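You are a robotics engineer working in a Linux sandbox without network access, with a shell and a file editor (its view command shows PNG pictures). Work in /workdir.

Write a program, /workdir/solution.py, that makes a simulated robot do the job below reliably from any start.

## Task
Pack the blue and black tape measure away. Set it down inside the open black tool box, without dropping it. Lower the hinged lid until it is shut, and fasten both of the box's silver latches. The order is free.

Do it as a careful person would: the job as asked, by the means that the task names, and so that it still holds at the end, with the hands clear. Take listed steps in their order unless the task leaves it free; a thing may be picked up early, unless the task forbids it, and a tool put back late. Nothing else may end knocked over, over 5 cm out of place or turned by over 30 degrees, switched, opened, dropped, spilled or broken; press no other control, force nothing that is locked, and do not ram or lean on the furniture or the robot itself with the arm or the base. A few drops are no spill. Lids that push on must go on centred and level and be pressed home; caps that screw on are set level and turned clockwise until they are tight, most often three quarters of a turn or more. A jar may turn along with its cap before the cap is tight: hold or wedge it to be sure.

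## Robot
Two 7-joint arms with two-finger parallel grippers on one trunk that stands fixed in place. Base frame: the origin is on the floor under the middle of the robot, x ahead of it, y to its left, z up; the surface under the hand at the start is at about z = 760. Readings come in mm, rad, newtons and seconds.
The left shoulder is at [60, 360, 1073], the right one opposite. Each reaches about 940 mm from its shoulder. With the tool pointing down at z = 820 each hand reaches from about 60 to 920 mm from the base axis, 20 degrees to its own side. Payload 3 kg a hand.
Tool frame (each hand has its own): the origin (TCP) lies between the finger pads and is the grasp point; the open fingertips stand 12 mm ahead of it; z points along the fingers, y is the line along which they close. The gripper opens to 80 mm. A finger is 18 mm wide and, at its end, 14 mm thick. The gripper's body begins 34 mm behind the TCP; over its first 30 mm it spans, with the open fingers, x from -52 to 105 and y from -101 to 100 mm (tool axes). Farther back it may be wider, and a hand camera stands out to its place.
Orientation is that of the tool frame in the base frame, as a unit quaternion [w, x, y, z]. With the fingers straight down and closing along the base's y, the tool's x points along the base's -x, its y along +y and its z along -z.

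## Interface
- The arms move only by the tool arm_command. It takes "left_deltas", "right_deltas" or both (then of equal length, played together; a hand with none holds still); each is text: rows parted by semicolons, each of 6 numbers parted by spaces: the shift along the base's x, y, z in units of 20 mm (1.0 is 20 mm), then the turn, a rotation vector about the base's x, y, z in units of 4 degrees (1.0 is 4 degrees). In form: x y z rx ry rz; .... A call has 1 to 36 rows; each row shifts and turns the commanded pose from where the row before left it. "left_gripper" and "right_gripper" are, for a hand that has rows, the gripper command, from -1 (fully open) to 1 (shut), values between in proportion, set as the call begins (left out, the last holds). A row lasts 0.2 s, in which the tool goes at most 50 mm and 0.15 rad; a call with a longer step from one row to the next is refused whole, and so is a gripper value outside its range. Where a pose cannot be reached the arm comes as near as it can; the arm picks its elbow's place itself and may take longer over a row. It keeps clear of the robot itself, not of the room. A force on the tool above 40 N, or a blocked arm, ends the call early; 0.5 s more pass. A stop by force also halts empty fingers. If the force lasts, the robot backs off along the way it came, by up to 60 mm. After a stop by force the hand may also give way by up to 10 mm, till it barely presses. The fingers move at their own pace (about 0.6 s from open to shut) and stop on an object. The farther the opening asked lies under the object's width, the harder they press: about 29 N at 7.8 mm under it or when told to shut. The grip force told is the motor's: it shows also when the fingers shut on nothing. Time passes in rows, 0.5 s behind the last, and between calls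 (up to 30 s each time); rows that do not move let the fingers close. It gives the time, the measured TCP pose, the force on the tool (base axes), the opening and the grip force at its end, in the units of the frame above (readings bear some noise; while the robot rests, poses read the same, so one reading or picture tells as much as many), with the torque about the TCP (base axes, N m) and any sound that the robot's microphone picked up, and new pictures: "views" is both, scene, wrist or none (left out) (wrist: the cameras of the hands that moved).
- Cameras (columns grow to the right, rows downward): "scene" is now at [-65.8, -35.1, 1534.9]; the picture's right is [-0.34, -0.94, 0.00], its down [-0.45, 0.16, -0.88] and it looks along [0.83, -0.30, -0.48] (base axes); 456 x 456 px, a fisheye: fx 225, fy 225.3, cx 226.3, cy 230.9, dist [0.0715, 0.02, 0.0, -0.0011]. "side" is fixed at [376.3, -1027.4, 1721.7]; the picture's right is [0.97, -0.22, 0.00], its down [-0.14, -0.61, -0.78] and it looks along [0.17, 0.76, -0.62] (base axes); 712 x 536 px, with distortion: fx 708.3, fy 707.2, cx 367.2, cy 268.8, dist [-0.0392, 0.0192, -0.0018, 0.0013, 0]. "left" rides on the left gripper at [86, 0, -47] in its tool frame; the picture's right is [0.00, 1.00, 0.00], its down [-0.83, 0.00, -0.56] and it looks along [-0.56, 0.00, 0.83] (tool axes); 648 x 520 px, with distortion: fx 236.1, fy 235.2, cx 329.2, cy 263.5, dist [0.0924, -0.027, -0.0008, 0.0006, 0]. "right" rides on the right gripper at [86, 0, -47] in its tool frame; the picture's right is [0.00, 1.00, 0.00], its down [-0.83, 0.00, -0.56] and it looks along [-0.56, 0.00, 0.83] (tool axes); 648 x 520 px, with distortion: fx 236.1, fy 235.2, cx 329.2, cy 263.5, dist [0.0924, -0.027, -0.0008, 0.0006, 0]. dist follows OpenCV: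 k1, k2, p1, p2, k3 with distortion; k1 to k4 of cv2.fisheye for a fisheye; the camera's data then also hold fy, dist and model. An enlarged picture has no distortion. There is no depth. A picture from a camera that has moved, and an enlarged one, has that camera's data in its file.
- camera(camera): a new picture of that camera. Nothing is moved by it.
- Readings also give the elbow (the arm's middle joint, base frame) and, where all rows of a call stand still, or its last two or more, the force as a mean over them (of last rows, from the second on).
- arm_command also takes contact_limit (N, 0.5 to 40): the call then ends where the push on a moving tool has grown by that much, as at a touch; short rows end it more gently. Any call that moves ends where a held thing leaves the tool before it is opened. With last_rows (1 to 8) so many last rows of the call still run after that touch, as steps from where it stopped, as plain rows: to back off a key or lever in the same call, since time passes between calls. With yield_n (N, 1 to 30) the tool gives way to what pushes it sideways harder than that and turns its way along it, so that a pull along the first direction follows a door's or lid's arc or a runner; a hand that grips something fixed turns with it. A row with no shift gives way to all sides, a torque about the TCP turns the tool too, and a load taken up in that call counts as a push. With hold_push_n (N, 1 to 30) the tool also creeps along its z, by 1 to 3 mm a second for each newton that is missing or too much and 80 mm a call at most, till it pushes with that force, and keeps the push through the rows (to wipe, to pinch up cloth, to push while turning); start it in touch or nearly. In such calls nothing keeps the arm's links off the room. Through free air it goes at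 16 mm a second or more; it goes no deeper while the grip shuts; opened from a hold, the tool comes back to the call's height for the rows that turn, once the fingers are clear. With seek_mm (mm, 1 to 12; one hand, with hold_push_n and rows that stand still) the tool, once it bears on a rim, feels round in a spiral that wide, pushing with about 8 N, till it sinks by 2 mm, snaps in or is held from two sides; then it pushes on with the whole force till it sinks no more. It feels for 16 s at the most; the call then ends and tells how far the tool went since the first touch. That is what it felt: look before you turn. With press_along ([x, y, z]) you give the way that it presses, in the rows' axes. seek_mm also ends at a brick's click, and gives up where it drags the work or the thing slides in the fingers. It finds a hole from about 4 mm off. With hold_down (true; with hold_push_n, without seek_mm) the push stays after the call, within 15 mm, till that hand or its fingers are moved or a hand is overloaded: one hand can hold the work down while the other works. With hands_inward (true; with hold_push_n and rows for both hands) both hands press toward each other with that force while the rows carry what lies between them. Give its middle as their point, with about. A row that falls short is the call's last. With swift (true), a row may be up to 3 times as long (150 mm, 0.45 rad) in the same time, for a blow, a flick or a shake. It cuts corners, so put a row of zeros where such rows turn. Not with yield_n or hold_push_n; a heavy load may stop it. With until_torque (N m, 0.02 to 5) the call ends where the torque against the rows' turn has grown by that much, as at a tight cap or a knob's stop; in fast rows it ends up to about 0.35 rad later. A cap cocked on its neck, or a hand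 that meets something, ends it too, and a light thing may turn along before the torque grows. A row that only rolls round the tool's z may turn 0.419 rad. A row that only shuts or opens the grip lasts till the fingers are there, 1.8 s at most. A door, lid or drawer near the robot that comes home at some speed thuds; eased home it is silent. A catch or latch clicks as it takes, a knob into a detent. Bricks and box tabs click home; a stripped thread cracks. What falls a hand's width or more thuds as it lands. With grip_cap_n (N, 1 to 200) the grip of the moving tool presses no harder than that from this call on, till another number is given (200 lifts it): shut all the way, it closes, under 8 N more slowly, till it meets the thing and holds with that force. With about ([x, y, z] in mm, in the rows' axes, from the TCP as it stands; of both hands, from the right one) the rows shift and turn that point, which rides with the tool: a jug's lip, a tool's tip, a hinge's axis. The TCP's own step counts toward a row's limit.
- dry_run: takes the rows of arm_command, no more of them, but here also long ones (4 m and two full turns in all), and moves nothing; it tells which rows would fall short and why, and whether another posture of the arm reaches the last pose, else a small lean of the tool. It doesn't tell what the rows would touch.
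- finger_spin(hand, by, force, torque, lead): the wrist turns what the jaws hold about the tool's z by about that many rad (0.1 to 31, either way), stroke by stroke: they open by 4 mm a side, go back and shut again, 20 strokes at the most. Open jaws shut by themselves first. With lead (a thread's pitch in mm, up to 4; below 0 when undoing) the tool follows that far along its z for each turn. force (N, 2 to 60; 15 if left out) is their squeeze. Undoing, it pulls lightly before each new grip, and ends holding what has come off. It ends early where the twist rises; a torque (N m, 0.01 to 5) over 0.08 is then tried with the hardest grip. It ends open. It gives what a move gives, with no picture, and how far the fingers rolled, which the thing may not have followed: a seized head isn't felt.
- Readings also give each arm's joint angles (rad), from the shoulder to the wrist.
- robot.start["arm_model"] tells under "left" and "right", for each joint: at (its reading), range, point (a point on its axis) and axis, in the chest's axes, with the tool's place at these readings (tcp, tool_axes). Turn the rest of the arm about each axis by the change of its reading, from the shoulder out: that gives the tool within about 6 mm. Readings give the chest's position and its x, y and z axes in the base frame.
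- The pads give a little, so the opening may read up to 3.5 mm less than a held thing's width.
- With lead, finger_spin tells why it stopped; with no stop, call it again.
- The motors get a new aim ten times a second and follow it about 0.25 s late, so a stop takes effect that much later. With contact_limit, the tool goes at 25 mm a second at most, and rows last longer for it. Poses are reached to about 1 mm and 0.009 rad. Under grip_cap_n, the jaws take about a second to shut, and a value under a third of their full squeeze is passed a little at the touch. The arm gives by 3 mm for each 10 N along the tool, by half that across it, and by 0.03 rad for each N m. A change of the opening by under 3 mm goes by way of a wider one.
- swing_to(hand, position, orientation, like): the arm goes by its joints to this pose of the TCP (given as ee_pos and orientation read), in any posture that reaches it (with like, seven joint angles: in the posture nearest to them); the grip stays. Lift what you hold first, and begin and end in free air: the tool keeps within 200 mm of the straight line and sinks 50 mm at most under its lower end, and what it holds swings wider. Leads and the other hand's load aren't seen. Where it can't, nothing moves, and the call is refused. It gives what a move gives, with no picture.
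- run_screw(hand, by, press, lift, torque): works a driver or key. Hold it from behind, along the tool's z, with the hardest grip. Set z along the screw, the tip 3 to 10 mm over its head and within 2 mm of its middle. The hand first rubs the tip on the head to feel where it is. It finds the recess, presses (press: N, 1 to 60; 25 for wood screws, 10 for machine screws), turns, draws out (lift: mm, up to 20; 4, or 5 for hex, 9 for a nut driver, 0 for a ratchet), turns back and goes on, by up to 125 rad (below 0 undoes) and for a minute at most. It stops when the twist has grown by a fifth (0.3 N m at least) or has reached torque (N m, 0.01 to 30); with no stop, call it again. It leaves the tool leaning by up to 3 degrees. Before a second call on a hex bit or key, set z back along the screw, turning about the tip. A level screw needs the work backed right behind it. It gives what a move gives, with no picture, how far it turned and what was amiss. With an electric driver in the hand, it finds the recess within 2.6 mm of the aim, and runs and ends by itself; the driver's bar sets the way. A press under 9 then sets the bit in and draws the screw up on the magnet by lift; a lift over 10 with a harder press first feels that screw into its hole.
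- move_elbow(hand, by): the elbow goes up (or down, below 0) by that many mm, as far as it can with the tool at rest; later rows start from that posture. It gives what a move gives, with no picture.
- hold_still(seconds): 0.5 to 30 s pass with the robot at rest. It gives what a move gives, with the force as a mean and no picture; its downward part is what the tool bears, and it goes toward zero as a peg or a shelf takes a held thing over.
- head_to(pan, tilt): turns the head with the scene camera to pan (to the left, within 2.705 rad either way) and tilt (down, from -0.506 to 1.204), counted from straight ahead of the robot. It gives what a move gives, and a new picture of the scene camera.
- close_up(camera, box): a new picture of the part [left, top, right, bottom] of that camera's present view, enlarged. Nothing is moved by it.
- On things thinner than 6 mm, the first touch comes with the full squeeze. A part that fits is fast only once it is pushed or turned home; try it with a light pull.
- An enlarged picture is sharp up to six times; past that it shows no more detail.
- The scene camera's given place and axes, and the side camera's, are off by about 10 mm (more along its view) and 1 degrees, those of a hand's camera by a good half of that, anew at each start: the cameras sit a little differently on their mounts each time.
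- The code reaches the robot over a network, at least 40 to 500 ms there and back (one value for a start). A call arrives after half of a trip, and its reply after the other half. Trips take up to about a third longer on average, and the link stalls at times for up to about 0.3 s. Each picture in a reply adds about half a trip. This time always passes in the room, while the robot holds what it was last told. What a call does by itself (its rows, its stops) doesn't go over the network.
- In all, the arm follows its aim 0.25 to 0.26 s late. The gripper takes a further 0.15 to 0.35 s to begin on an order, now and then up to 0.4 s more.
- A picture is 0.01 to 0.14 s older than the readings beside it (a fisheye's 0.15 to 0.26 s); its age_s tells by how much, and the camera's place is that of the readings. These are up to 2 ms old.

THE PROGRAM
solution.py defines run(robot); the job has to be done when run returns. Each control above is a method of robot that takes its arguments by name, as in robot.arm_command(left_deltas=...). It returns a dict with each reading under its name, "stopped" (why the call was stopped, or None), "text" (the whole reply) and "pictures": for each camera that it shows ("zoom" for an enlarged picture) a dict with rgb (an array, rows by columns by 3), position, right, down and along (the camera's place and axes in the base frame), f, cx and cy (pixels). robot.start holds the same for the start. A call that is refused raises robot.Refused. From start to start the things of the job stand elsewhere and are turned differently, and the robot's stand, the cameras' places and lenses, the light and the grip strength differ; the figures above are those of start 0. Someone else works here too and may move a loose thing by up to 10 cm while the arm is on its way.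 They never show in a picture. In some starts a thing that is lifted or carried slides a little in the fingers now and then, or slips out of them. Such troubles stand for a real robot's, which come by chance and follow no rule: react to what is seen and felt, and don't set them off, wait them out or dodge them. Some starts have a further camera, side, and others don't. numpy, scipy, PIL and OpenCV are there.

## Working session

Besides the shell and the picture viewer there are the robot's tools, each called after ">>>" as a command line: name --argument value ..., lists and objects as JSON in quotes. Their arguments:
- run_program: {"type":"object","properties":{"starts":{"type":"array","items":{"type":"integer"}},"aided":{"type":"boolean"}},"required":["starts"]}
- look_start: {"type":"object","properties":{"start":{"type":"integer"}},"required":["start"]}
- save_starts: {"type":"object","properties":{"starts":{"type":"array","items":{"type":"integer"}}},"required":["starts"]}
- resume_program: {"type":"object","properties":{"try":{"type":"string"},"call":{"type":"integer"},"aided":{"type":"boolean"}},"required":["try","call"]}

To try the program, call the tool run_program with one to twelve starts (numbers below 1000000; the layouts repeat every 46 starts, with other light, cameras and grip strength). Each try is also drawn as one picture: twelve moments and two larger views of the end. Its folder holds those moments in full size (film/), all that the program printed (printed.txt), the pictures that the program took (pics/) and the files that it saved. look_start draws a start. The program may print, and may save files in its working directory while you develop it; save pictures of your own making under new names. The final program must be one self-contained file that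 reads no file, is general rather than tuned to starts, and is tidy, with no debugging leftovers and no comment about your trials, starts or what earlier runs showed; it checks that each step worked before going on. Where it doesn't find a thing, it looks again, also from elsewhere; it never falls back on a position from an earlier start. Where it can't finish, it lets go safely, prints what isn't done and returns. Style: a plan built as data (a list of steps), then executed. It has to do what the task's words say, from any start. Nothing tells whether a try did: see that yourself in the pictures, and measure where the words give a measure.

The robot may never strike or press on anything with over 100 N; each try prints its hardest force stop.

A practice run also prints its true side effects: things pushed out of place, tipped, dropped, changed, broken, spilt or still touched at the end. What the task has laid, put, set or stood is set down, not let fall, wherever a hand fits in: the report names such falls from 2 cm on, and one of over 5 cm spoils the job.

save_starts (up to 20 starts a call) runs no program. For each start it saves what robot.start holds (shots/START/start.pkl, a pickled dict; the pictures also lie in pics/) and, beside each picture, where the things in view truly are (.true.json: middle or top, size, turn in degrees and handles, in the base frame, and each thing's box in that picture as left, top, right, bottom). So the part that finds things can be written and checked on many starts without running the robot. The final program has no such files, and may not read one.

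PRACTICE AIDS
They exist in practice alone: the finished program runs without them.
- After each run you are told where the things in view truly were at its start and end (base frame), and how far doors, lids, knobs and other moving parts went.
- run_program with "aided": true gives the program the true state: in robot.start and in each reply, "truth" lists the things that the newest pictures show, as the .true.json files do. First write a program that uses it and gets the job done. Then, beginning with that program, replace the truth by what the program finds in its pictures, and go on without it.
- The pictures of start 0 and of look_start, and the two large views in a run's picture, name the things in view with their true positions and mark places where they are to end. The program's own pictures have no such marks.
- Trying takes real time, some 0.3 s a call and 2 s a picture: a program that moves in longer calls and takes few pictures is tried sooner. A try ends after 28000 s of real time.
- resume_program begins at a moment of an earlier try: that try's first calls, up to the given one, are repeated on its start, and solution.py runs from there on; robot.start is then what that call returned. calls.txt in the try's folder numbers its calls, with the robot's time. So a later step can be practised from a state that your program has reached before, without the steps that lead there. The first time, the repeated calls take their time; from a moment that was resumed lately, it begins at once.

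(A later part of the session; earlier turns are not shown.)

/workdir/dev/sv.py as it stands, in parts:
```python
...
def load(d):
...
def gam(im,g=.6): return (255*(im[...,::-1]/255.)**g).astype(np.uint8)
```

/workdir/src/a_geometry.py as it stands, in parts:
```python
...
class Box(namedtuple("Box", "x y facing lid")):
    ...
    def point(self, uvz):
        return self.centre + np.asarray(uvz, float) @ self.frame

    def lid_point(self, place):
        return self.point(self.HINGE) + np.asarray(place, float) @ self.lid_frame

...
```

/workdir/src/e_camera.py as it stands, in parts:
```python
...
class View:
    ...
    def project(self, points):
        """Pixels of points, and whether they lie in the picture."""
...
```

```bash
cd /workdir; cat src/c_plan.py src/d_robot.py src/e_camera.py
```

```text
# ---------------------------------------------------------------- stroke planning

# One point of a stroke. `opening` is None where the fingers are meant to touch something;
# `room` is the room as it will be at that moment.
Point = namedtuple("Point", "p R opening room")
Choice = namedtuple("Choice", "score hand stroke q end note")


def between(p0, R0, p1, R1, step, angle):
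    """Evenly spaced poses after the first one up to the second."""
    spin = Rotation.from_matrix(R1 @ R0.T).as_rotvec()
    n = int(max(1, np.ceil(length(p1 - p0) / step), np.ceil(np.degrees(length(spin)) / angle)))
    shares = np.arange(1, n + 1)[:, None] / n
    return p0 + (p1 - p0) * shares, Rotation.from_rotvec(spin * shares).as_matrix() @ R0


def rate(hand, stroke, near=None, hand_gap=3.0):
    """Plays a stroke on the arm model. Gives the score, first and last posture of the best way."""
    first = stroke[0]
    q = postures(hand, first.p, first.R, 20)
    if not len(q):
        return None
    legs = [(first.p[None], first.R[None])]
    legs += [between(a.p, a.R, b.p, b.R, 35, 12) for a, b in zip(stroke, stroke[1:])]
    gap = np.inf
    for point, (p, R) in zip(stroke, legs):
        gap = min(gap, clearance(point.room, hand_balls(hand, p, R, point.opening)).min())
        if gap < hand_gap:
            return None
    begin, arm_gap, ease = q, np.full(len(q), 60.0), np.minimum(joint_room(q), 0.4)
    for point, leg in zip(stroke, legs):
        for p, R in zip(*leg):
            q, miss = follow(hand, q, p[None], R[None])
            arm_gap = np.minimum(arm_gap, clearance(point.room, arm_balls(hand, q)))
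            ease = np.minimum(ease, joint_room(q))
            good = (miss < 1) & (arm_gap > 8) & (ease > 0.03)
            if not good.any():
                return None
            q, begin, arm_gap, ease = q[good], begin[good], arm_gap[good], ease[good]
    elbow_height = right_arm(begin)[1][:, 3, 2] - SHOULDER[2]
    score = (2 * min(gap, 20) + 8 * np.sqrt(arm_gap) + 80 * np.sqrt(ease) + np.minimum(elbow_height, 150) / 15
             - 2 * np.abs(begin[:, [0, 2, 4]]).sum(1))
    if near:
        score -= 2 * length(begin - near[hand])
    best = score.argmax()
    return score[best], begin[best], q[best], (round(gap), round(arm_gap[best]), round(ease[best], 2))


def choose(options, near=None, hand_gap=3.0):
    """The best of the options (hand, stroke, cost, note), or None if the arms can do none."""
    best = None
    for hand, stroke, cost, note in options:
        rating = rate(hand, stroke, near, hand_gap)
        if rating and (best is None or rating[0] - cost > best.score):
            best = Choice(rating[0] - cost, hand, stroke, rating[1], rating[2], (note, rating[3]))
    return best


def route(hand, start, goal, room, opening):
    """Postures to pass through, in straight joint moves, from one posture to another; or None."""
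    def gaps(corners):
        shares = np.linspace(0, 1, 14)[:, None]
        q = corners[:, :-1, None] * (1 - shares) + corners[:, 1:, None] * shares
        return body_clearance(room, hand, q.reshape(-1, 7), opening).reshape(len(corners), -1)

    rng = np.random.default_rng(0)
    corners = np.linspace(start, goal, 4)
    direct = gaps(corners[None])[0]
    ends = min(direct[0], direct[-1])
    if direct.min() >= min(45, ends - 1):
        return [goal]
    for spread in (0.5, 0.4, 0.3, 0.2, 0.12):
        tries = np.tile(corners, (70, 1, 1))
        tries[1:, 1:3] += spread * rng.normal(size=(69, 2, 7))
        tries[:, 1:3] = np.clip(tries[:, 1:3], JOINT_LOW + 0.1, JOINT_HIGH - 0.1)
        gap = gaps(tries)
        best = ((np.maximum(55 - gap, 0) ** 2).mean(1) / 20 + length(np.diff(tries, axis=1)).sum(1)).argmin()
        corners = tries[best]
    return list(corners[1:]) if gap[best].min() >= min(20, ends - 4) else None


# ---------------------------------------------------------------- moving the arms

class Arms:
    """The robot's controls, with the latest readings and each hand's commanded pose."""

    def __init__(self, robot):
        self.robot = robot
        self.reading = robot.start
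        self.aim = {hand: self.pose(hand) for hand in HANDS}

    def call(self, control, **arguments):
        try:
            self.reading = getattr(self.robot, control)(**arguments)
        except self.robot.Refused as refusal:
            raise Failed(f"{control} was refused: {refusal}") from None
        return self.reading

    def pose(self, hand):
        w, x, y, z = self.reading[hand + "_orientation"]
        return np.array(self.reading[hand + "_ee_pos"]), Rotation.from_quat([x, y, z, w]).as_matrix()

    def joints(self, hand):
        return np.array(self.reading[hand + "_joint angles"])

    def postures(self):
        return {hand: self.joints(hand) for hand in HANDS}

    def opening(self, hand):
        return self.reading[hand + "_opening"]

    def move(self, hand, poses, step=30.0, angle=6.0, **options):
        """Moves the tool straight through the poses. Tells whether it went all the way."""
        path = [self.aim[hand]]
        for pose in poses:
            path += zip(*between(*path[-1], pose[0], pose[1], step, angle))
        rows = [np.r_[(b[0] - a[0]) / 20, Rotation.from_matrix(b[1] @ a[1].T).as_rotvec(degrees=True) / 4]
                for a, b in zip(path, path[1:])]
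        for first in range(0, len(rows), 36):
            text = ";".join(" ".join(f"{x:.4f}" for x in row) for row in rows[first:first + 36])
            if self.call("arm_command", **{hand + "_deltas": text}, **options)["stopped"]:
                self.aim[hand] = self.pose(hand)
                return False
        arrived = length(self.pose(hand)[0] - path[-1][0]) < 12
        self.aim[hand] = path[-1] if arrived else self.pose(hand)
        return arrived

    def grip(self, hand, opening, **options):
        self.move(hand, [self.aim[hand]], **{hand + "_gripper": 1 - opening / 40}, **options)
        return self.opening(hand)

    def travel(self, hand, goal, room):
        """Takes the arm to a posture through free air, in short joint moves."""
        corners = route(hand, self.joints(hand), goal, room, self.opening(hand))
        if corners is None:
            raise Failed(f"the {hand} arm finds no free way")
        for corner in corners:
            start = self.joints(hand)
            pieces = int(np.ceil(np.abs(corner - start).max() / 0.7 + 1e-6))
            for q in np.linspace(start, corner, pieces + 1)[1:]:
                (p,), (R,) = tool_pose(hand, q[None])
                x, y, z, w = Rotation.from_matrix(R).as_quat().tolist()
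                reply = self.call("swing_to", hand=hand, position=p.tolist(), orientation=[w, x, y, z],
                                  like=q.tolist())
                self.aim[hand] = self.pose(hand) if reply["stopped"] else (p, R)
                if reply["stopped"]:
                    raise Failed(f"the {hand} arm was stopped on its way")


# ---------------------------------------------------------------- pictures

CAMERA_PLACE = np.array([86.0, 0.0, -47.0])
CAMERA_AXES = turn(Y, -34.2) @ turn(Z, 90)


def viewing_pose(eye, target, roll):
    """The tool pose that puts its camera at `eye`, looking at `target`."""
    R = axes(target - eye, heading(roll)) @ CAMERA_AXES.T
    return eye - R @ CAMERA_PLACE, R


def sample(image, pixels):
    """The image's values at pixels (..., 2)."""
    flat = pixels.reshape(-1, 2).astype(np.float32)
    grid = np.resize(flat, (len(flat) // 4096 + 1, min(len(flat), 4096), 2))
    values = cv2.remap(image, grid, None, cv2.INTER_LINEAR, borderMode=cv2.BORDER_REPLICATE)
    return values.reshape(-1, *image.shape[2:])[:len(flat)].reshape(*pixels.shape[:-1], *image.shape[2:])


class View:
    """A hand camera's picture. `mount` is that camera's error: shift (mm) and turn (degrees)."""

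    def __init__(self, picture, mount=np.zeros(6)):
        self.rgb = picture["rgb"]
        self.lens = np.array([[picture["f"], 0, picture["cx"]], [0, picture["fy"], picture["cy"]], [0, 0, 1]])
        self.distortion = np.asarray(picture["dist"], float)
        self.told_eye = np.asarray(picture["position"], float)
        self.told_axes = np.array([picture["right"], picture["down"], picture["along"]], float).T
        self.correct(mount)
        self.grey = cv2.cvtColor(self.rgb, cv2.COLOR_RGB2GRAY)

    def correct(self, mount):
        self.eye = self.told_eye + self.told_axes @ mount[:3]
        self.axes = self.told_axes @ Rotation.from_rotvec(mount[3:], degrees=True).as_matrix()

    def project(self, points):
        """Pixels of points, and whether they lie in the picture."""
        c = (points - self.eye) @ self.axes
        depth = np.maximum(c[..., 2], 1)
        x, y = c[..., 0] / depth, c[..., 1] / depth
        r2 = np.minimum(x * x + y * y, 3.5)
        k1, k2, p1, p2, k3 = self.distortion
        gain = 1 + r2 * (k1 + r2 * (k2 + r2 * k3))
        u = (x * gain + 2 * p1 * x * y + p2 * (r2 + 2 * x * x)) * self.lens[0, 0] + self.lens[0, 2]
        v = (y * gain + 2 * p2 * x * y + p1 * (r2 + 2 * y * y)) * self.lens[1, 1] + self.lens[1, 2]
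        rows, columns = self.grey.shape
        inside = (c[..., 2] > 20) & (r2 < 2.6) & (u > 4) & (u < columns - 5) & (v > 4) & (v < rows - 5)
        return np.stack([u, v], -1), inside & ~self.behind_fingers(x, y)

    @staticmethod
    def behind_fingers(x, y):
        """Whether the open hand may hide the directions (x, y, 1)."""
        x = np.abs(x)
        return (y > 0.95) | ((y > 0.25) & (x > np.maximum(0.24, 0.9 * y - 0.42)) & (x < 0.3 + 1.25 * y))

    def seen_at(self, points, image=None):
        """What the picture shows at these points, and whether it shows them."""
        pixels, inside = self.project(points)
        return sample(self.grey if image is None else image, pixels), inside


def level_grid(low, high, z, pitch):
    """Points (rows along x, columns along y) on a level plane."""
    x, y = np.meshgrid(np.arange(low[0], high[0], pitch), np.arange(low[1], high[1], pitch), indexing="ij")
    return np.stack([x, y, np.full(x.shape, float(z))], -1)


def find_mount(views):
    """The camera's mount error that makes details on the bench agree between its pictures."""
    sift = cv2.SIFT_create(3000, contrastThreshold=0.006, enable_precise_upscale=True)
    grid = level_grid((450, -1000), (1300, 1000), TABLE + 20, 2.0)
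    details = []
    for view in views:
        plan, inside = view.seen_at(grid)
        keys = {key.pt: key for key in sift.detect(plan, cv2.erode(np.uint8(inside), np.ones((15, 15))))}
        for key in keys.values():
            key.angle = 0
        keys, marks = sift.compute(plan, list(keys.values()))
        if len(keys) > 10:
            points = grid[0, 0] + 2.0 * np.array([(key.pt[1], key.pt[0], 0) for key in keys])
            details.append((view, unit(points - view.eye) @ view.axes, marks))
    pairs = []
    for (first, a, marks_a), (second, b, marks_b) in combinations(details, 2):
        found = cv2.BFMatcher().knnMatch(marks_a, marks_b, k=2)
        both = np.array([(m.queryIdx, m.trainIdx) for m, n in found if m.distance < 0.8 * n.distance], int)
        if len(both) and length(first.eye - second.eye) > 80:
            pairs.append((first, a[both[:, 0]], second, b[both[:, 1]]))

    def misses(mount):
        for view in views:
            view.correct(mount)
        result = []
        for first, a, second, b in pairs:
            a, b, base = a @ first.axes.T, b @ second.axes.T, second.eye - first.eye
            result.append(np.cross(a, b) @ base / np.hypot(length(np.cross(a, base)), length(np.cross(b, base))))
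        return np.concatenate(result) * views[0].lens[0, 0]

    mount = np.zeros(6)
    for scale in (3.0, 1.0, 0.35):
        mount = least_squares(lambda m: np.r_[misses(m), m / [30, 30, 30, 3, 3, 3]], mount,
                              loss="cauchy", f_scale=scale).x
    return mount, int((np.abs(misses(mount)) < 0.6).sum())
```

```bash
cd /workdir; for f in dev/mk.sh dev/ld.py dev/sv.py dev/probe_lib.py dev/g1.py dev/g2.py /tmp/h.py; do echo "#### $f"; cat $f; done
```

```text
#### dev/mk.sh
mk () { ( cat src/[a-y]_*.py dev/probe_lib.py; cat ) > solution.py; }
#### dev/ld.py
import glob,sys,time
sys.path.insert(0,'/workdir/dev')
for f in sorted(glob.glob('/workdir/src/[a-y]_*.py')): exec(compile(open(f).read(),f,'exec'))
from common import truth,start
np.set_printoptions(precision=2,suppress=True,linewidth=170)
def true_room(i,edge=None):
    t=truth(i); b=t['tool box']; tp=t['tape measure']
    box=Box(b['centre'][0],b['centre'][1],b['yaw']-90,105)
    return Room(EDGES[i] if edge is None else edge,box,Tape(tp['centre'][0],tp['centre'][1],tp['yaw']))
EDGES={0: 557, 1: 541, 2: 661, 3: 571, 4: 581, 5: 629, 6: 593, 7: 517, 8: 587, 9: 629, 10: 579, 11: 579, 12: 589, 13: 573, 14: 581, 15: 601, 16: 577, 17: 655, 18: 589, 19: 579, 20: 527, 21: 599, 22: 619, 23: 573, 24: 633, 25: 621, 26: 573, 27: 569, 28: 581, 29: 587, 30: 599, 31: 577, 32: 591, 33: 581, 34: 577, 35: 577, 36: 587, 37: 643, 38: 619, 39: 617, 40: 581, 41: 581, 42: 645, 43: 617, 44: 579, 45: 581}
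YSHIFT={0: 8, 1: 10, 2: -34, 3: 18, 4: 44, 5: -4, 6: -18, 7: 0, 8: 22, 9: 12, 10: 12, 11: -42, 12: 38, 13: 4, 14: 28, 15: 34, 16: -64, 17: -14, 18: -64, 19: -4, 20: 30, 21: -26, 22: 26, 23: 56, 24: 34, 25: 34, 26: -70, 27: 48, 28: 58, 29: -44, 30: -42, 31: 60, 32: 52, 33: -2, 34: 8, 35: 80, 36: 24, 37: 50, 38: -26, 39: 10, 40: 0, 41: 2, 42: -68, 43: -48, 44: -38, 45: 62}
#### dev/sv.py
exec(open('/workdir/dev/ld.py').read())
import pickle,os
def load(d):
    s=pickle.load(open(glob.glob(d+'/**/survey.pkl',recursive=True)[0],'rb')); t={x['name']:x for x in s['truth']}
    b=t['tool box']; tp=t['tape measure']
    s['box']=Box(b['centre'][0],b['centre'][1],b['yaw']-90,105); s['tape']=Tape(*tp['centre'][:2],tp['yaw'])
    s['views']={h:[View(p) for p in s['pics'][h]] for h in HANDS}
    f=d+'/mount.pkl'
    if not os.path.exists(f): pickle.dump({h:find_mount(s['views'][h]) for h in HANDS},open(f,'wb'))
    s['mount']=pickle.load(open(f,'rb'))
    for h in HANDS:
        for v in s['views'][h]: v.correct(s['mount'][h][0])
    s['all']=s['views']['left']+s['views']['right']
    return s
def gam(im,g=.6): return (255*(im[...,::-1]/255.)**g).astype(np.uint8)
#### dev/probe_lib.py
def true_state(r):
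    t={x['name']:x for x in r.get('truth',[])}
    o=[]
    for n,k in [('tool box','box'),('tool box lid','lid'),('left tool box latch','L'),('right tool box latch','R'),('tape measure','tape')]:
        if n in t: o.append(f"{k}={t[n]['now']}" if 'now' in t[n] else f"{k}={t[n]['centre']}/{t[n]['yaw']}/{t[n]['tilt']}")
    return ' '.join(o)+' '+str(r.get('heard',''))
def true_box(r):
    t={x['name']:x for x in r['truth']}; b=t['tool box']
    return Box(b['centre'][0],b['centre'][1],b['yaw']-90,t['tool box lid']['now'] if 'tool box lid' in t else 0)
def true_tape(r):
    t={x['name']:x for x in r['truth']}; b=t['tape measure']
    return Tape(b['centre'][0],b['centre'][1],b['yaw'])
def say(a,h,tag=''):
    r=a.reading; p,R=a.pose(h)
    print(tag,'t',r['time_s'],'err',(p-a.aim[h][0]).round(1),round(Rotation.from_matrix(R@a.aim[h][1].T).magnitude()*57.3,1),'F',r[h+'_wrist_force'],'T',r[h+'_ft_torque'],'open',r[h+'_opening'],(r['stopped'] or '')[:70],true_state(r))
def park(a,h,room):
    s=1 if h=='left' else -1
    c=choose([(h,[Point(np.array([400,s*540,1280.]),axes(-Z,Y),80,room)],0,None)],a.postures()); a.travel(h,c.q,room)
np.set_printoptions(precision=2,suppress=True,linewidth=170)
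CAM_T=np.array([[0,1,0],[-.8268,0,-.5625],[-.5625,0,.8268]]).T
def look_at(a,h,cam,target,room,boxes=()):
    opts=[]
    al=unit(target-cam); r0=unit(np.cross(al,Z+1e-3*X))
    for roll in range(0,360,30):
        r=turn(al,roll)@r0; R=np.array([r,np.cross(al,r),al]).T@CAM_T.T
        R=Rotation.from_matrix(R).as_matrix()
        opts.append((h,[Point(cam-R@[86,0,-47],R,80,room)],abs(wrap(roll,180))*.3,roll))
    c=choose(opts,None,15); print('look',c and c.note)
    if c is None: return
    a.travel(h,c.q,room); a.robot.camera(camera=h)
    for b in boxes: a.robot.close_up(camera=h,box=b)
#### dev/g1.py
exec(open('/workdir/dev/ld.py').read())
def grasp(x,y,z,yaw,pitch,side):
    along=heading(yaw)*sin(pitch)-Z*cos(pitch)
    return np.array([x,y,z])-12*along, rolled(axes(along,heading(yaw+90)),side)
def pick_stroke(room,yaw,pitch,side):
    p,R=grasp(room.tape.x,room.tape.y,793.5,yaw,pitch,side); bare=room._replace(tape=None)
    return [Point(p-60*R[:,2]+Z*20,R,80,room),Point(p-45*R[:,2],R,80,room),Point(p,R,80,bare),Point(p+Z*140,R,32,bare)]
def place_stroke(room,u,v,yaw,pitch,side):
    c=room.box.point((u,v,0)); p,R=grasp(c[0],c[1],800.5,yaw,pitch,side); bare=room._replace(tape=None)
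    return [Point(p+Z*135,R,32,bare),Point(p,R,60,bare)]
def study(i,dy=0,hand='right'):
    room=true_room(i); picks={}
    for pitch,side,f in product((0,15,30,45,60),(1,-1),(0,180)):
        r=rate('right',pick_stroke(room,room.tape.yaw+f,pitch,side))
        if r and r[0]>picks.get((pitch,side),(-1,))[0]: picks[pitch,side]=r
    room=room._replace(box=room.box._replace(y=room.box.y+dy))
    b=room.box; sg=np.sign(b.v[1])*(1 if hand=='left' else -1); best=None
    for (pitch,side) in list(picks) or list(product((0,15,30,45,60),(1,-1))):
        for dyaw,f,u,v in product((-45,-30,-15,0,15,30,45),(0,180),(-45,-20,0,20,45),(90,70,30)):
            if pitch==0 and f: continue
            r=rate(hand,place_stroke(room,u,v*sg,b.facing+f+dyaw,pitch,side))
            if r:
                s=r[0]+(picks[pitch,side][0] if picks else 0)
                if best is None or s>best[0]: best=(round(s),pitch,side,dyaw+f,u,v,r[3],picks[pitch,side][3] if picks else None)
    return sorted(picks),best
if __name__=='__main__':
    for i in map(int,sys.argv[1:]):
        t=time.time(); p,b=study(i); bx=true_room(i).box
        print(i,'A' if abs(bx.facing)<90 else 'F',(bx.x,bx.y),len(p),b,round(time.time()-t),flush=True)
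#### dev/g2.py
exec(open('/workdir/dev/g1.py').read().split("if __name__")[0])
def study2(i):
    room=true_room(i); b=room.box; sg=np.sign(b.v[1]); places={}
    for pitch,side in product((0,15,30,45),(1,-1)):
        for dyaw,f,u,v in product((-45,-30,-15,0,15,30,45),(0,180),(-45,0,45),(90,70,30)):
            r=rate('left',place_stroke(room,u,v*sg,b.facing+f+dyaw,pitch,side))
            if r and r[0]>places.get((pitch,side),(-1,))[0]: places[pitch,side]=(r[0],dyaw+f,u,v,r[3])
    best=None
    for (pitch,side),pl in places.items():
        for dx,dv,yaw in product((50,90),(260,290,330),range(0,360,30)):
            c=b.centre-b.v*sg*dv; 
            rm=room._replace(tape=Tape(room.edge+dx,c[1],yaw))
            r=rate('left',pick_stroke(rm,yaw,pitch,side))
            if r and (best is None or r[0]+pl[0]>best[0]): best=(round(r[0]+pl[0]),pitch,side,rm.tape,r[3],pl[1:])
    return best
for i in map(int,sys.argv[1:]):
    t=time.time(); b=study2(i); bx=true_room(i).box
    print(i,'A' if abs(bx.facing)<90 else 'F',(bx.x,bx.y),b,round(time.time()-t),flush=True)
#### /tmp/h.py
def fork_pose(box,spot,yaw,tilt,side,overlap=18,drop=0,back=0):
    e,v,n=box.lid_frame
    inward=-e if spot[1]==0 else -np.sign(spot[1])*v
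    level=turn(n,yaw)@inward
    R=rolled(axes(level*cos(tilt)-n*sin(tilt),n),side)
    up=n*cos(tilt)+level*sin(tilt)
    tip=box.lid_point((*spot,-drop))+overlap*inward
    return tip+40*up-(12+back)*R[:,2],R
def fork_options(room,lid0,spots):
    room=room._replace(box=room.box._replace(lid=lid0),tape=None)
    for hand,spot,y0,y1,side,t0 in product(HANDS,spots,(-50,-35,-20,0,20,35,50),(-20,0,20),(1,-1),(0,-12)):
        st=[Point(*fork_pose(room.box,spot,y0,t0,side,drop=12,back=40-t0),80,room)]
        for a in np.linspace(lid0,7,int(lid0/7)):
            rm=room._replace(box=room.box._replace(lid=a)); f=np.clip((lid0-a)/(lid0-7),0,1); t=np.interp(a,[10,45,60],[22,0,t0])
            st.append(Point(*fork_pose(rm.box,spot,y0+(y1-y0)*f,t,side,drop=np.interp(a,[10,45],[5,12]),overlap=np.interp(a,[10,45,60],[13,18,18-t0*1.3])),None,rm))
        st.append(Point(*fork_pose(rm.box,spot,y1,22,side,overlap=-50,drop=20),None,rm))
        yield hand,st,abs(y1)*.3+abs(y0)*.1+abs(t0)*.5,(spot,y0,y1,side,t0)
```

```bash
cd /workdir; tail -40 solution.py; ls runs; cat dev/common.py dev/mont.py; cat /tmp/v.py; ls runs/021_start49 runs/021_start49/*; cat shots/0/pics/*left*.true.json 2>/dev/null | head -80
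```

```text
    t={x['name']:x for x in r['truth']}; b=t['tape measure']
    return Tape(b['centre'][0],b['centre'][1],b['yaw'])
def say(a,h,tag=''):
    r=a.reading; p,R=a.pose(h)
    print(tag,'t',r['time_s'],'err',(p-a.aim[h][0]).round(1),round(Rotation.from_matrix(R@a.aim[h][1].T).magnitude()*57.3,1),'F',r[h+'_wrist_force'],'T',r[h+'_ft_torque'],'open',r[h+'_opening'],(r['stopped'] or '')[:70],true_state(r))
def park(a,h,room):
    s=1 if h=='left' else -1
    c=choose([(h,[Point(np.array([400,s*540,1280.]),axes(-Z,Y),80,room)],0,None)],a.postures()); a.travel(h,c.q,room)
np.set_printoptions(precision=2,suppress=True,linewidth=170)
CAM_T=np.array([[0,1,0],[-.8268,0,-.5625],[-.5625,0,.8268]]).T
def look_at(a,h,cam,target,room,boxes=()):
    opts=[]
    al=unit(target-cam); r0=unit(np.cross(al,Z+1e-3*X))
    for roll in range(0,360,30):
        r=turn(al,roll)@r0; R=np.array([r,np.cross(al,r),al]).T@CAM_T.T
        R=Rotation.from_matrix(R).as_matrix()
        opts.append((h,[Point(cam-R@[86,0,-47],R,80,room)],abs(wrap(roll,180))*.3,roll))
    c=choose(opts,None,15); print('look',c and c.note)
    if c is None: return
    a.travel(h,c.q,room); a.robot.camera(camera=h)
    for b in boxes: a.robot.close_up(camera=h,box=b)
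CAMERA_PLACE = np.array([86.0, 0.0, -47.0])
CAMERA_AXES = turn(Y, -34.2) @ turn(Z, 90)
def viewing_pose(eye, target, roll):
    R = axes(target - eye, heading(roll)) @ CAMERA_AXES.T
    return eye - R @ CAMERA_PLACE, R
SURVEY=[((330,-520,1330),(720,-330,760),15),((560,-580,1290),(740,-150,760),85),((730,-330,1290),(730,-200,760),130),((680,-80,1300),(760,-150,760),-70),((460,-60,1300),(740,-200,760),-30)]
SURVEY=[((680,-80,1300),(760,-150,760),-70),((560,-580,1290),(740,-150,760),85),((730,-330,1290),(730,-200,760),130),((330,-540,1330),(720,-330,760),15)]
import pickle
def run(robot):
    a=Arms(robot); room=Room(500,None,None); pics={h:[robot.start['pictures'][h]] for h in HANDS}
    def view(h,e,t,r):
        m=MIRROR[h]; p,R=viewing_pose(np.array(e,float)*m,np.array(t,float)*m,r*m[1])
        c=choose([(h,[Point(p,R,80,room)],0,0)],a.postures()); a.travel(h,c.q,room)
        a.call('hold_still',seconds=0.5)
        pics[h].append(robot.camera(camera=h)['pictures'][h])
    view('left',*SURVEY[-1])
    for s in SURVEY: view('right',*s)
    for s in SURVEY[:-1]: view('left',*s)
    pickle.dump(dict(pics=pics,truth=robot.start['truth']),open('survey.pkl','wb'))
002_start1
005_start0
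006_start0
007_start3
008_start0
009_start20
010_start20
011_start20
012_start21
013_start21
014_start21
015_start25
016_start21
017_start21
018_start28
019_start28
020_start28
021_start49
021_start53
021_start62
021_start67
021_start71
021_start81
import json,pickle,glob,numpy as np,cv2,os
def truth(i):
    d={}
    for f in glob.glob(f'/workdir/shots/{i}/pics/*.true.json'):
        for t in json.load(open(f))['things']: d[t['name']]=t
    return d
def start(i): return pickle.load(open(f'/workdir/shots/{i}/start.pkl','rb'))
import sys,cv2,numpy as np,os
out=sys.argv[1]; cols=int(sys.argv[2]); w=int(sys.argv[3]); g=float(os.environ.get('G',1))
ims=[]
for f in sys.argv[4:]:
    im=cv2.imread(f); 
    im=(255*(im/255.)**g).astype(np.uint8)
    h=int(w*.8); s=min(w/im.shape[1],h/im.shape[0]); im=cv2.resize(im,None,fx=s,fy=s,interpolation=cv2.INTER_AREA if s<1 else cv2.INTER_CUBIC)
    c=np.zeros((h,w,3),np.uint8); c[:im.shape[0],:im.shape[1]]=im[:h,:w]
    cv2.putText(c,'/'.join(f.split('/')[-3::2])[-28:],(3,14),0,.45,(0,255,255),1); ims.append(c)
while len(ims)%cols: ims.append(ims[0]*0)
cv2.imwrite(out,np.vstack([np.hstack(ims[i:i+cols]) for i in range(0,len(ims),cols)]))
CAMERA_PLACE = np.array([86.0, 0.0, -47.0])
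CAMERA_AXES = turn(Y, -34.2) @ turn(Z, 90)
def viewing_pose(eye, target, roll):
    R = axes(target - eye, heading(roll)) @ CAMERA_AXES.T
    return eye - R @ CAMERA_PLACE, R
SURVEY=[((330,-520,1330),(720,-330,760),15),((560,-580,1290),(740,-150,760),85),((730,-330,1290),(730,-200,760),130),((680,-80,1300),(760,-150,760),-70),((460,-60,1300),(740,-200,760),-30)]
runs/021_start49/calls.txt
runs/021_start49/film.png
runs/021_start49/mount.pkl
runs/021_start49/printed.txt
runs/021_start49/solution.py
runs/021_start49/survey.pkl

runs/021_start49:
calls.txt
film
film.png
mount.pkl
pics
printed.txt
solution.py
survey.pkl

runs/021_start49/film:
00_0s.png
01_5s.png
02_11s.png
03_17s.png
04_23s.png
05_28s.png
06_40s.png
07_45s.png
08_52s.png
09_58s.png
10_64s.png
11_67s.png

runs/021_start49/pics:
000_left.json
000_left.png
000_right.json
000_right.png
000_scene.json
000_scene.png
000_side.json
000_side.png
005_left.json
005_left.png
013_right.json
013_right.png
022_right.json
022_right.png
027_right.json
027_right.png
036_right.json
036_right.png
042_left.json
042_left.png
051_left.json
051_left.png
056_left.json
056_left.png
{"time_s": 0.0, "things": [{"name": "tape measure", "centre": [712.0, -370.0, 793.0], "size": [72.0, 32.0, 67.0], "yaw": 82.0, "tilt": 1, "foot_top_z": [760.0, 827.0], "box": [11, 183, 72, 209]}, {"name": "tool box", "centre": [749.0, 85.0, 821.0], "size": [400.0, 208.0, 123.0], "yaw": -88.0, "tilt": 0, "foot_top_z": [760.0, 883.0], "box": [115, 158, 334, 272]}, {"name": "tool box lid", "centre": [924.0, 90.0, 978.0], "handles": [[916.0, 90.0, 1089.0]], "moves": "turns", "axis": [-0.03, 1.0, 0.0], "pivot": [855.0, 88.0, 884.0], "now": 105.0, "shut_open": [0.0, 105.0], "box": [110, 268, 337, 377]}, {"name": "left tool box latch", "centre": [611.0, 194.0, 855.0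], "handles": [[585.0, 193.0, 853.0]], "moves": "turns", "axis": [0.03, -1.0, 0.0], "pivot": [634.0, 194.0, 861.0], "now": 90.0, "shut_open": [0.0, 90.0], "box": [273, 136, 296, 172]}, {"name": "right tool box latch", "centre": [617.0, -30.0, 855.0], "handles": [[591.0, -31.0, 853.0]], "moves": "turns", "axis": [0.03, -1.0, 0.0], "pivot": [640.0, -30.0, 861.0], "now": 90.0, "shut_open": [0.0, 90.0], "box": [145, 137, 180, 174]}]}
```

View /workdir/start0/pics/000_side.png

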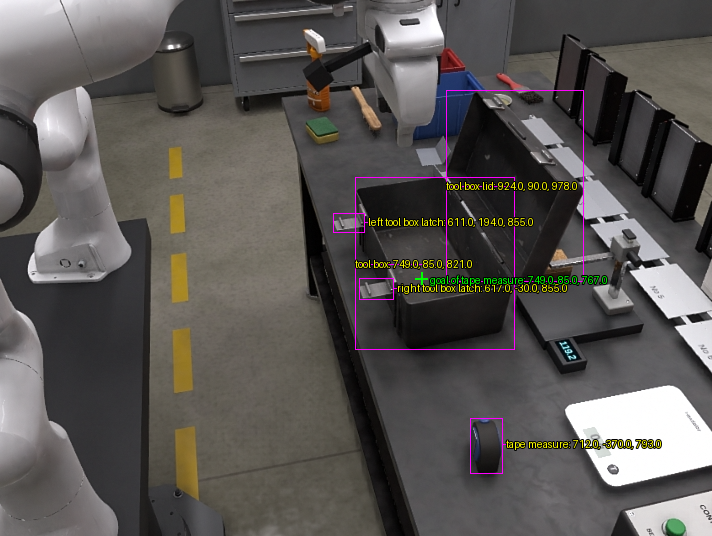

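```bash
cd /workdir; G=.7 python3 dev/mont.py dev/out/m.png 3 648 runs/021_start49/pics/0{05_left,13_right,22_right,27_right,36_right,42_left,51_left,56_left,00_right}.png
```

```text
(no output)
```

View /workdir/dev/out/m.png

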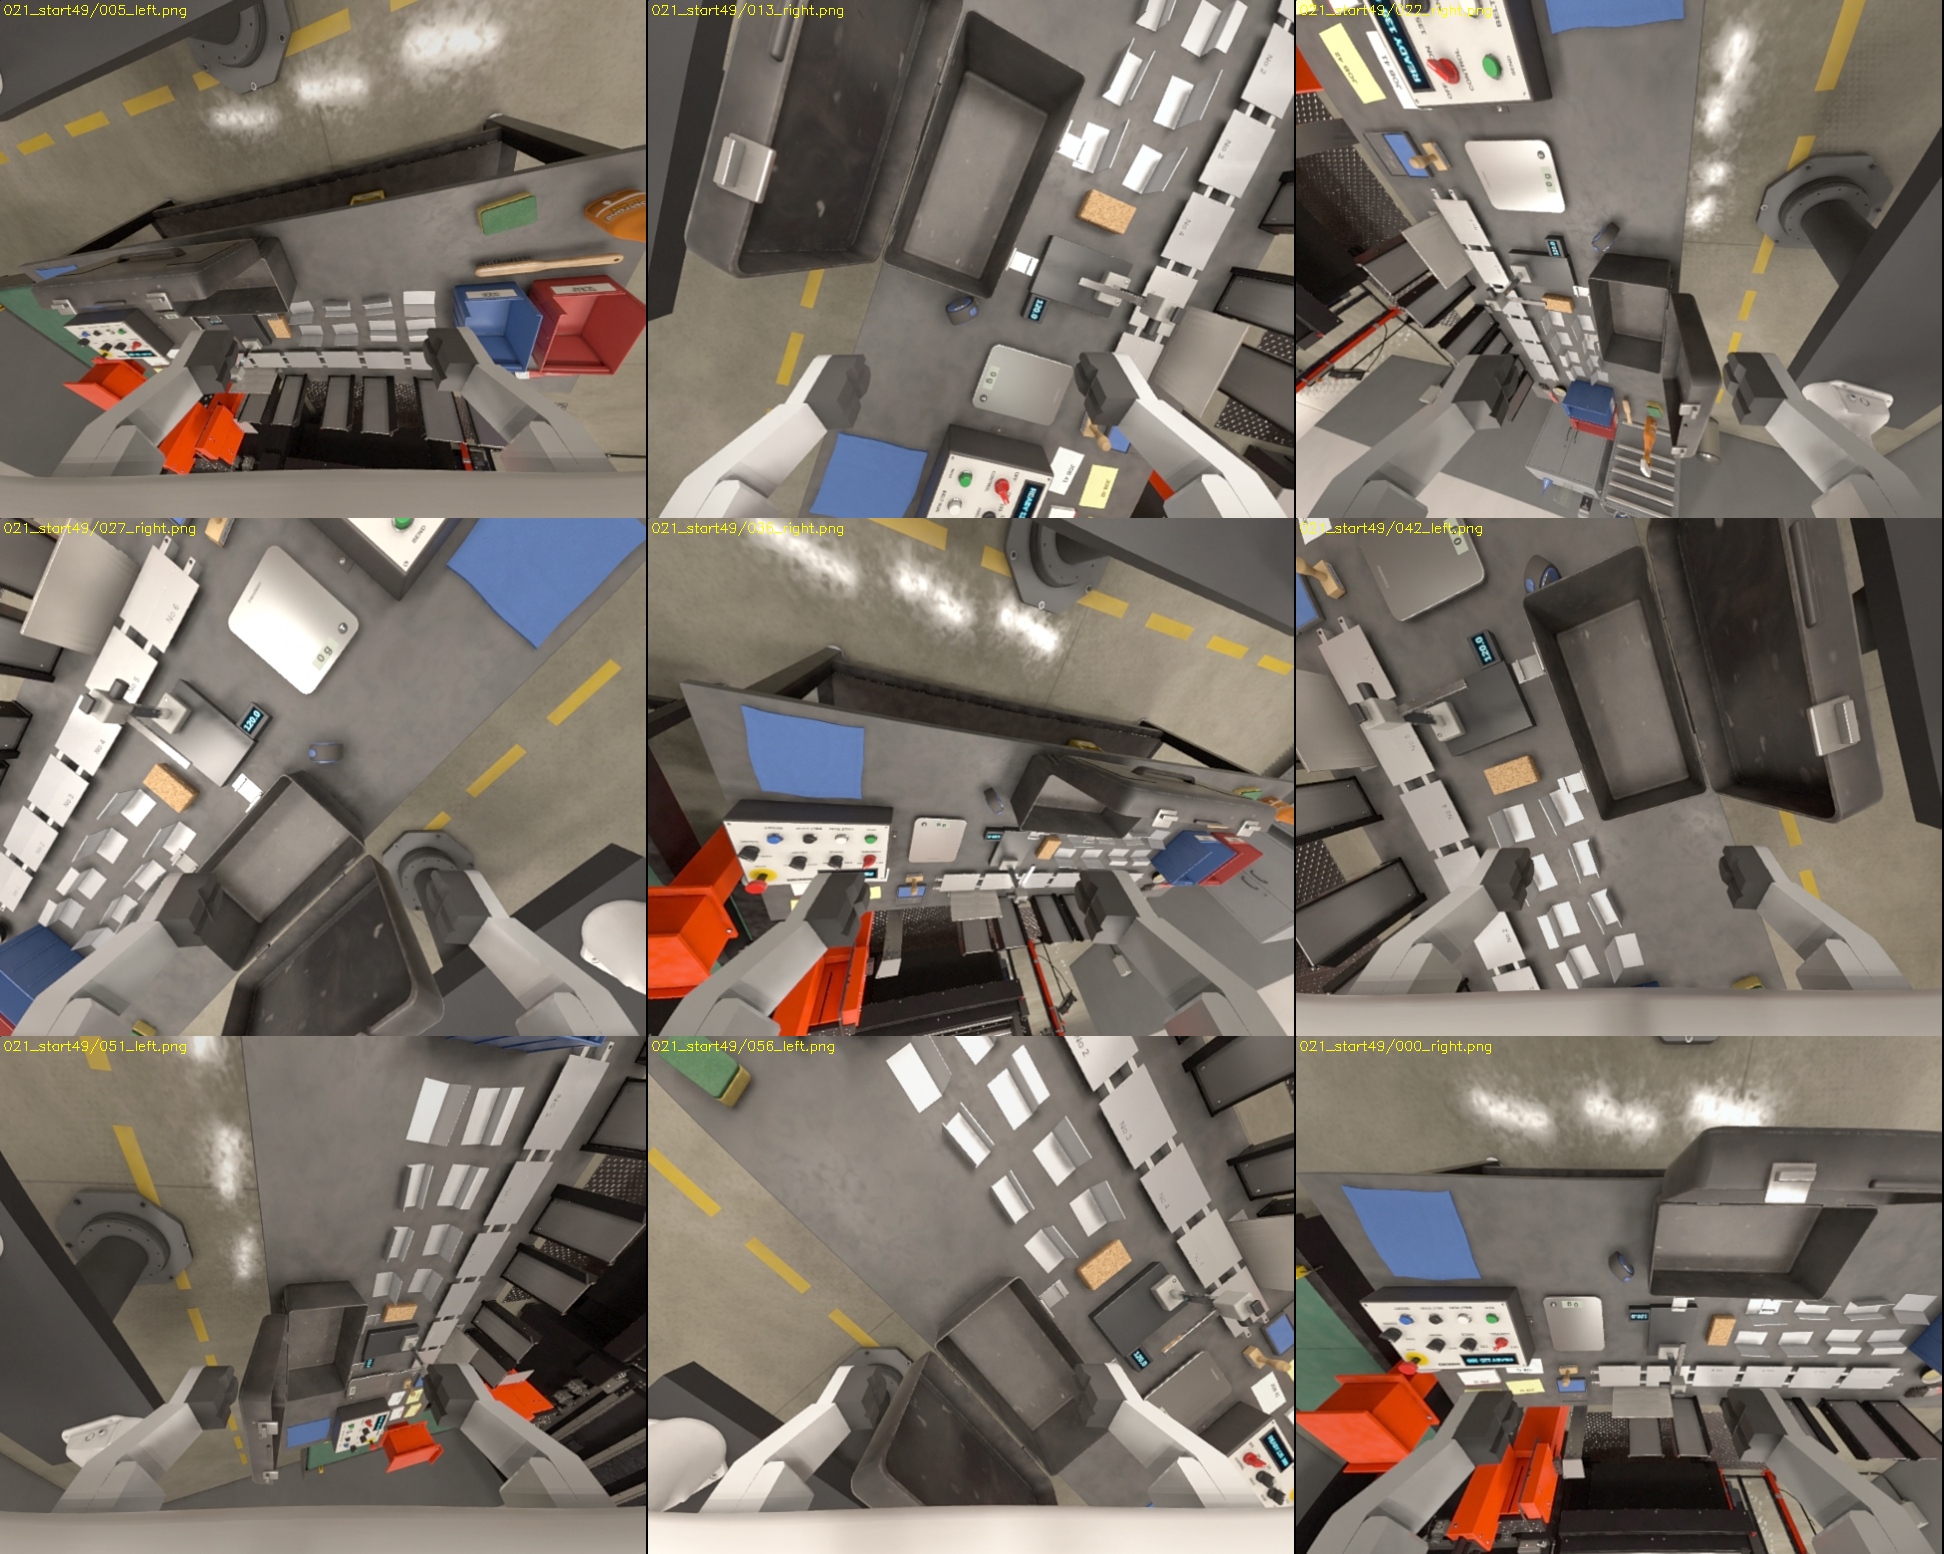

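```bash
cd /workdir; cat > /tmp/a.py <<'E'
exec(open('/workdir/dev/sv.py').read())
s=load('runs/021_start'+sys.argv[1]); b=s['box']; print(b,s['mount'])
def rect(a,b_,c,d): return [(a,c),(b_,c),(b_,d),(a,d),(a,c)]
L=[]
for z,w,l in((883,104,200),(760,104,200),(767,100,196)):
    L.append(b.point([(u,v,z) for u,v in rect(-w,w,-l,l)]))
for n in (0,55): L.append(b.lid_point([(e,v,n) for e,v in rect(2,210,-200,200)]))
for sg in(1,-1): L.append(b.point([(u,v*sg,853) for u,v in rect(112,163,91,133)]))
out=[]
for k in map(int,sys.argv[2:]):
    v=s['all'][k]; px,_=v.project(np.concatenate(L)); lo=np.clip(px.min(0)-15,0,None).astype(int); hi=np.minimum(px.max(0)+15,[648,520]).astype(int)
    im=gam(v.rgb)[lo[1]:hi[1],lo[0]:hi[0]]; sc=min(950/im.shape[1],900/im.shape[0]); im=cv2.resize(im,None,fx=sc,fy=sc,interpolation=cv2.INTER_CUBIC)
    for l in L:
        for p,q in zip(l,l[1:]):
            px,ins=v.project(np.linspace(p,q,12))
            for x in (px-lo+.5)*sc-.5: cv2.circle(im,(int(round(x[0])),int(round(x[1]))),2,(0,255,255),-1)
    c=np.zeros((900,950,3),np.uint8); c[:im.shape[0],:im.shape[1]]=im[:900,:950]; out.append(c)
cv2.imwrite('dev/out/m.png',np.hstack(out))
E
python3 /tmp/a.py 53 2 6; grep -l -r '"f"' runs/*/pics/*zoom*.json | head -3; cat $(ls runs/*/pics/*zoom*.json | head -1); echo; f=$(ls runs/*/pics/*zoom*.json | head -1); ls $(dirname $f) | head -30
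```

```text
Box(x=604.0, y=0.0, facing=2.0, lid=105) {'left': (array([-0.44, -5.56,  8.69,  0.15, -0.43, -0.1 ]), 549), 'right': (array([-0.  ,  2.65, -7.53,  0.07, -0.14, -0.04]), 416)}
runs/005_start0/pics/002_zoom.json
runs/006_start0/pics/002_zoom.json
runs/006_start0/pics/004_zoom.json
{"position": [723.6, -338.0, 1149.9], "right": [-0.925, 0.38, 0.0033], "down": [0.276, 0.6656, 0.6935], "along": [0.2613, 0.6423, -0.7205], "f": 621.0, "cx": 324.7, "cy": 286.0, "age_s": 0.044}
000_left.json
000_left.png
000_right.json
000_right.png
000_scene.json
000_scene.png
000_side.json
000_side.png
001_right.json
001_right.png
002_zoom.json
002_zoom.png
```

View /workdir/dev/out/m.png

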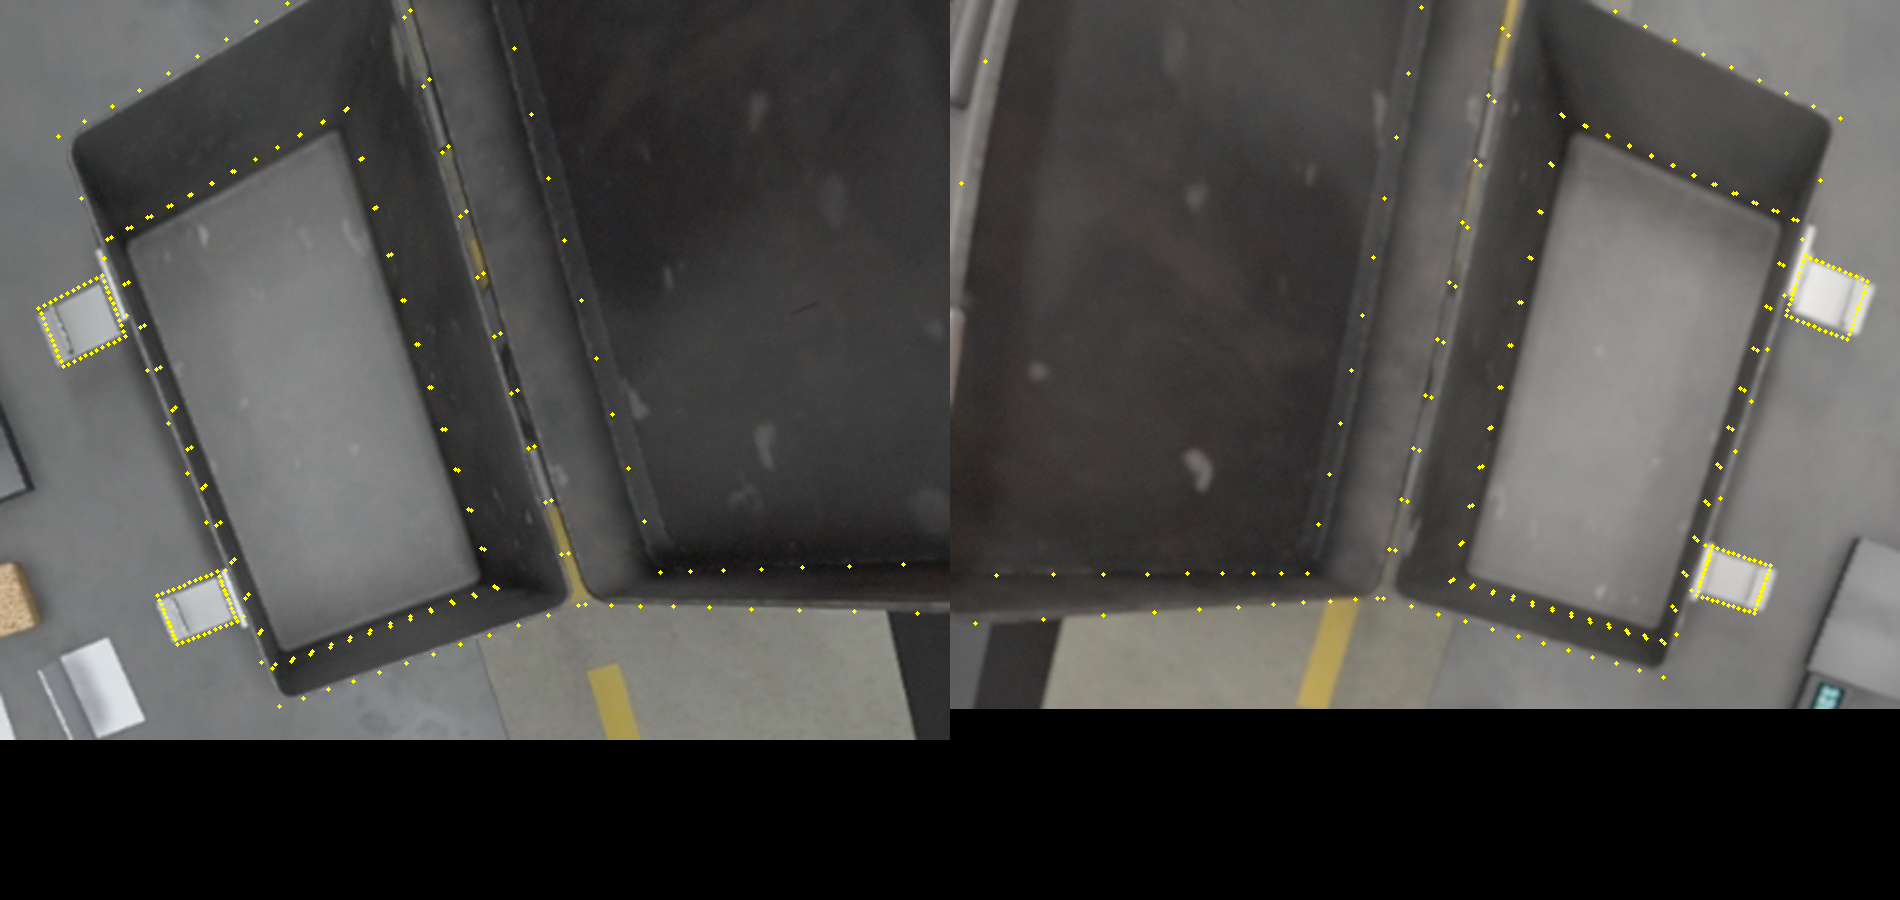

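```bash
cd /workdir; ls runs/*/pics/*zoom*.png | head -40; python3 - <<'E'
import json
print(open('/workdir/runs/005_start0/pics/001_right.json').read()); print(open('/workdir/runs/005_start0/calls.txt').read()[:900])
E
G=.7 python3 dev/mont.py dev/out/m.png 4 480 $(ls runs/*/pics/*zoom*.png | head -16)
```

```text
runs/005_start0/pics/002_zoom.png
runs/006_start0/pics/002_zoom.png
runs/006_start0/pics/004_zoom.png
runs/006_start0/pics/007_zoom.png
runs/006_start0/pics/009_zoom.png
runs/006_start0/pics/012_zoom.png
runs/007_start3/pics/004_zoom.png
runs/008_start0/pics/004_zoom.png
runs/008_start0/pics/006_zoom.png
runs/008_start0/pics/008_zoom.png
runs/016_start21/pics/010_zoom.png
{"position": [722.9, -336.8, 1150.9], "right": [-0.9244, 0.3812, 0.0014], "down": [0.2753, 0.665, 0.6943], "along": [0.2637, 0.6423, -0.7197], "f": 236.1, "cx": 329.2, "cy": 263.5, "fy": 235.2, "dist": [0.0924, -0.027, -0.0008, 0.0006, 0], "model": "radial", "age_s": 0.037}
1 2.8 s arm_command
2 2.9 s close_up
```

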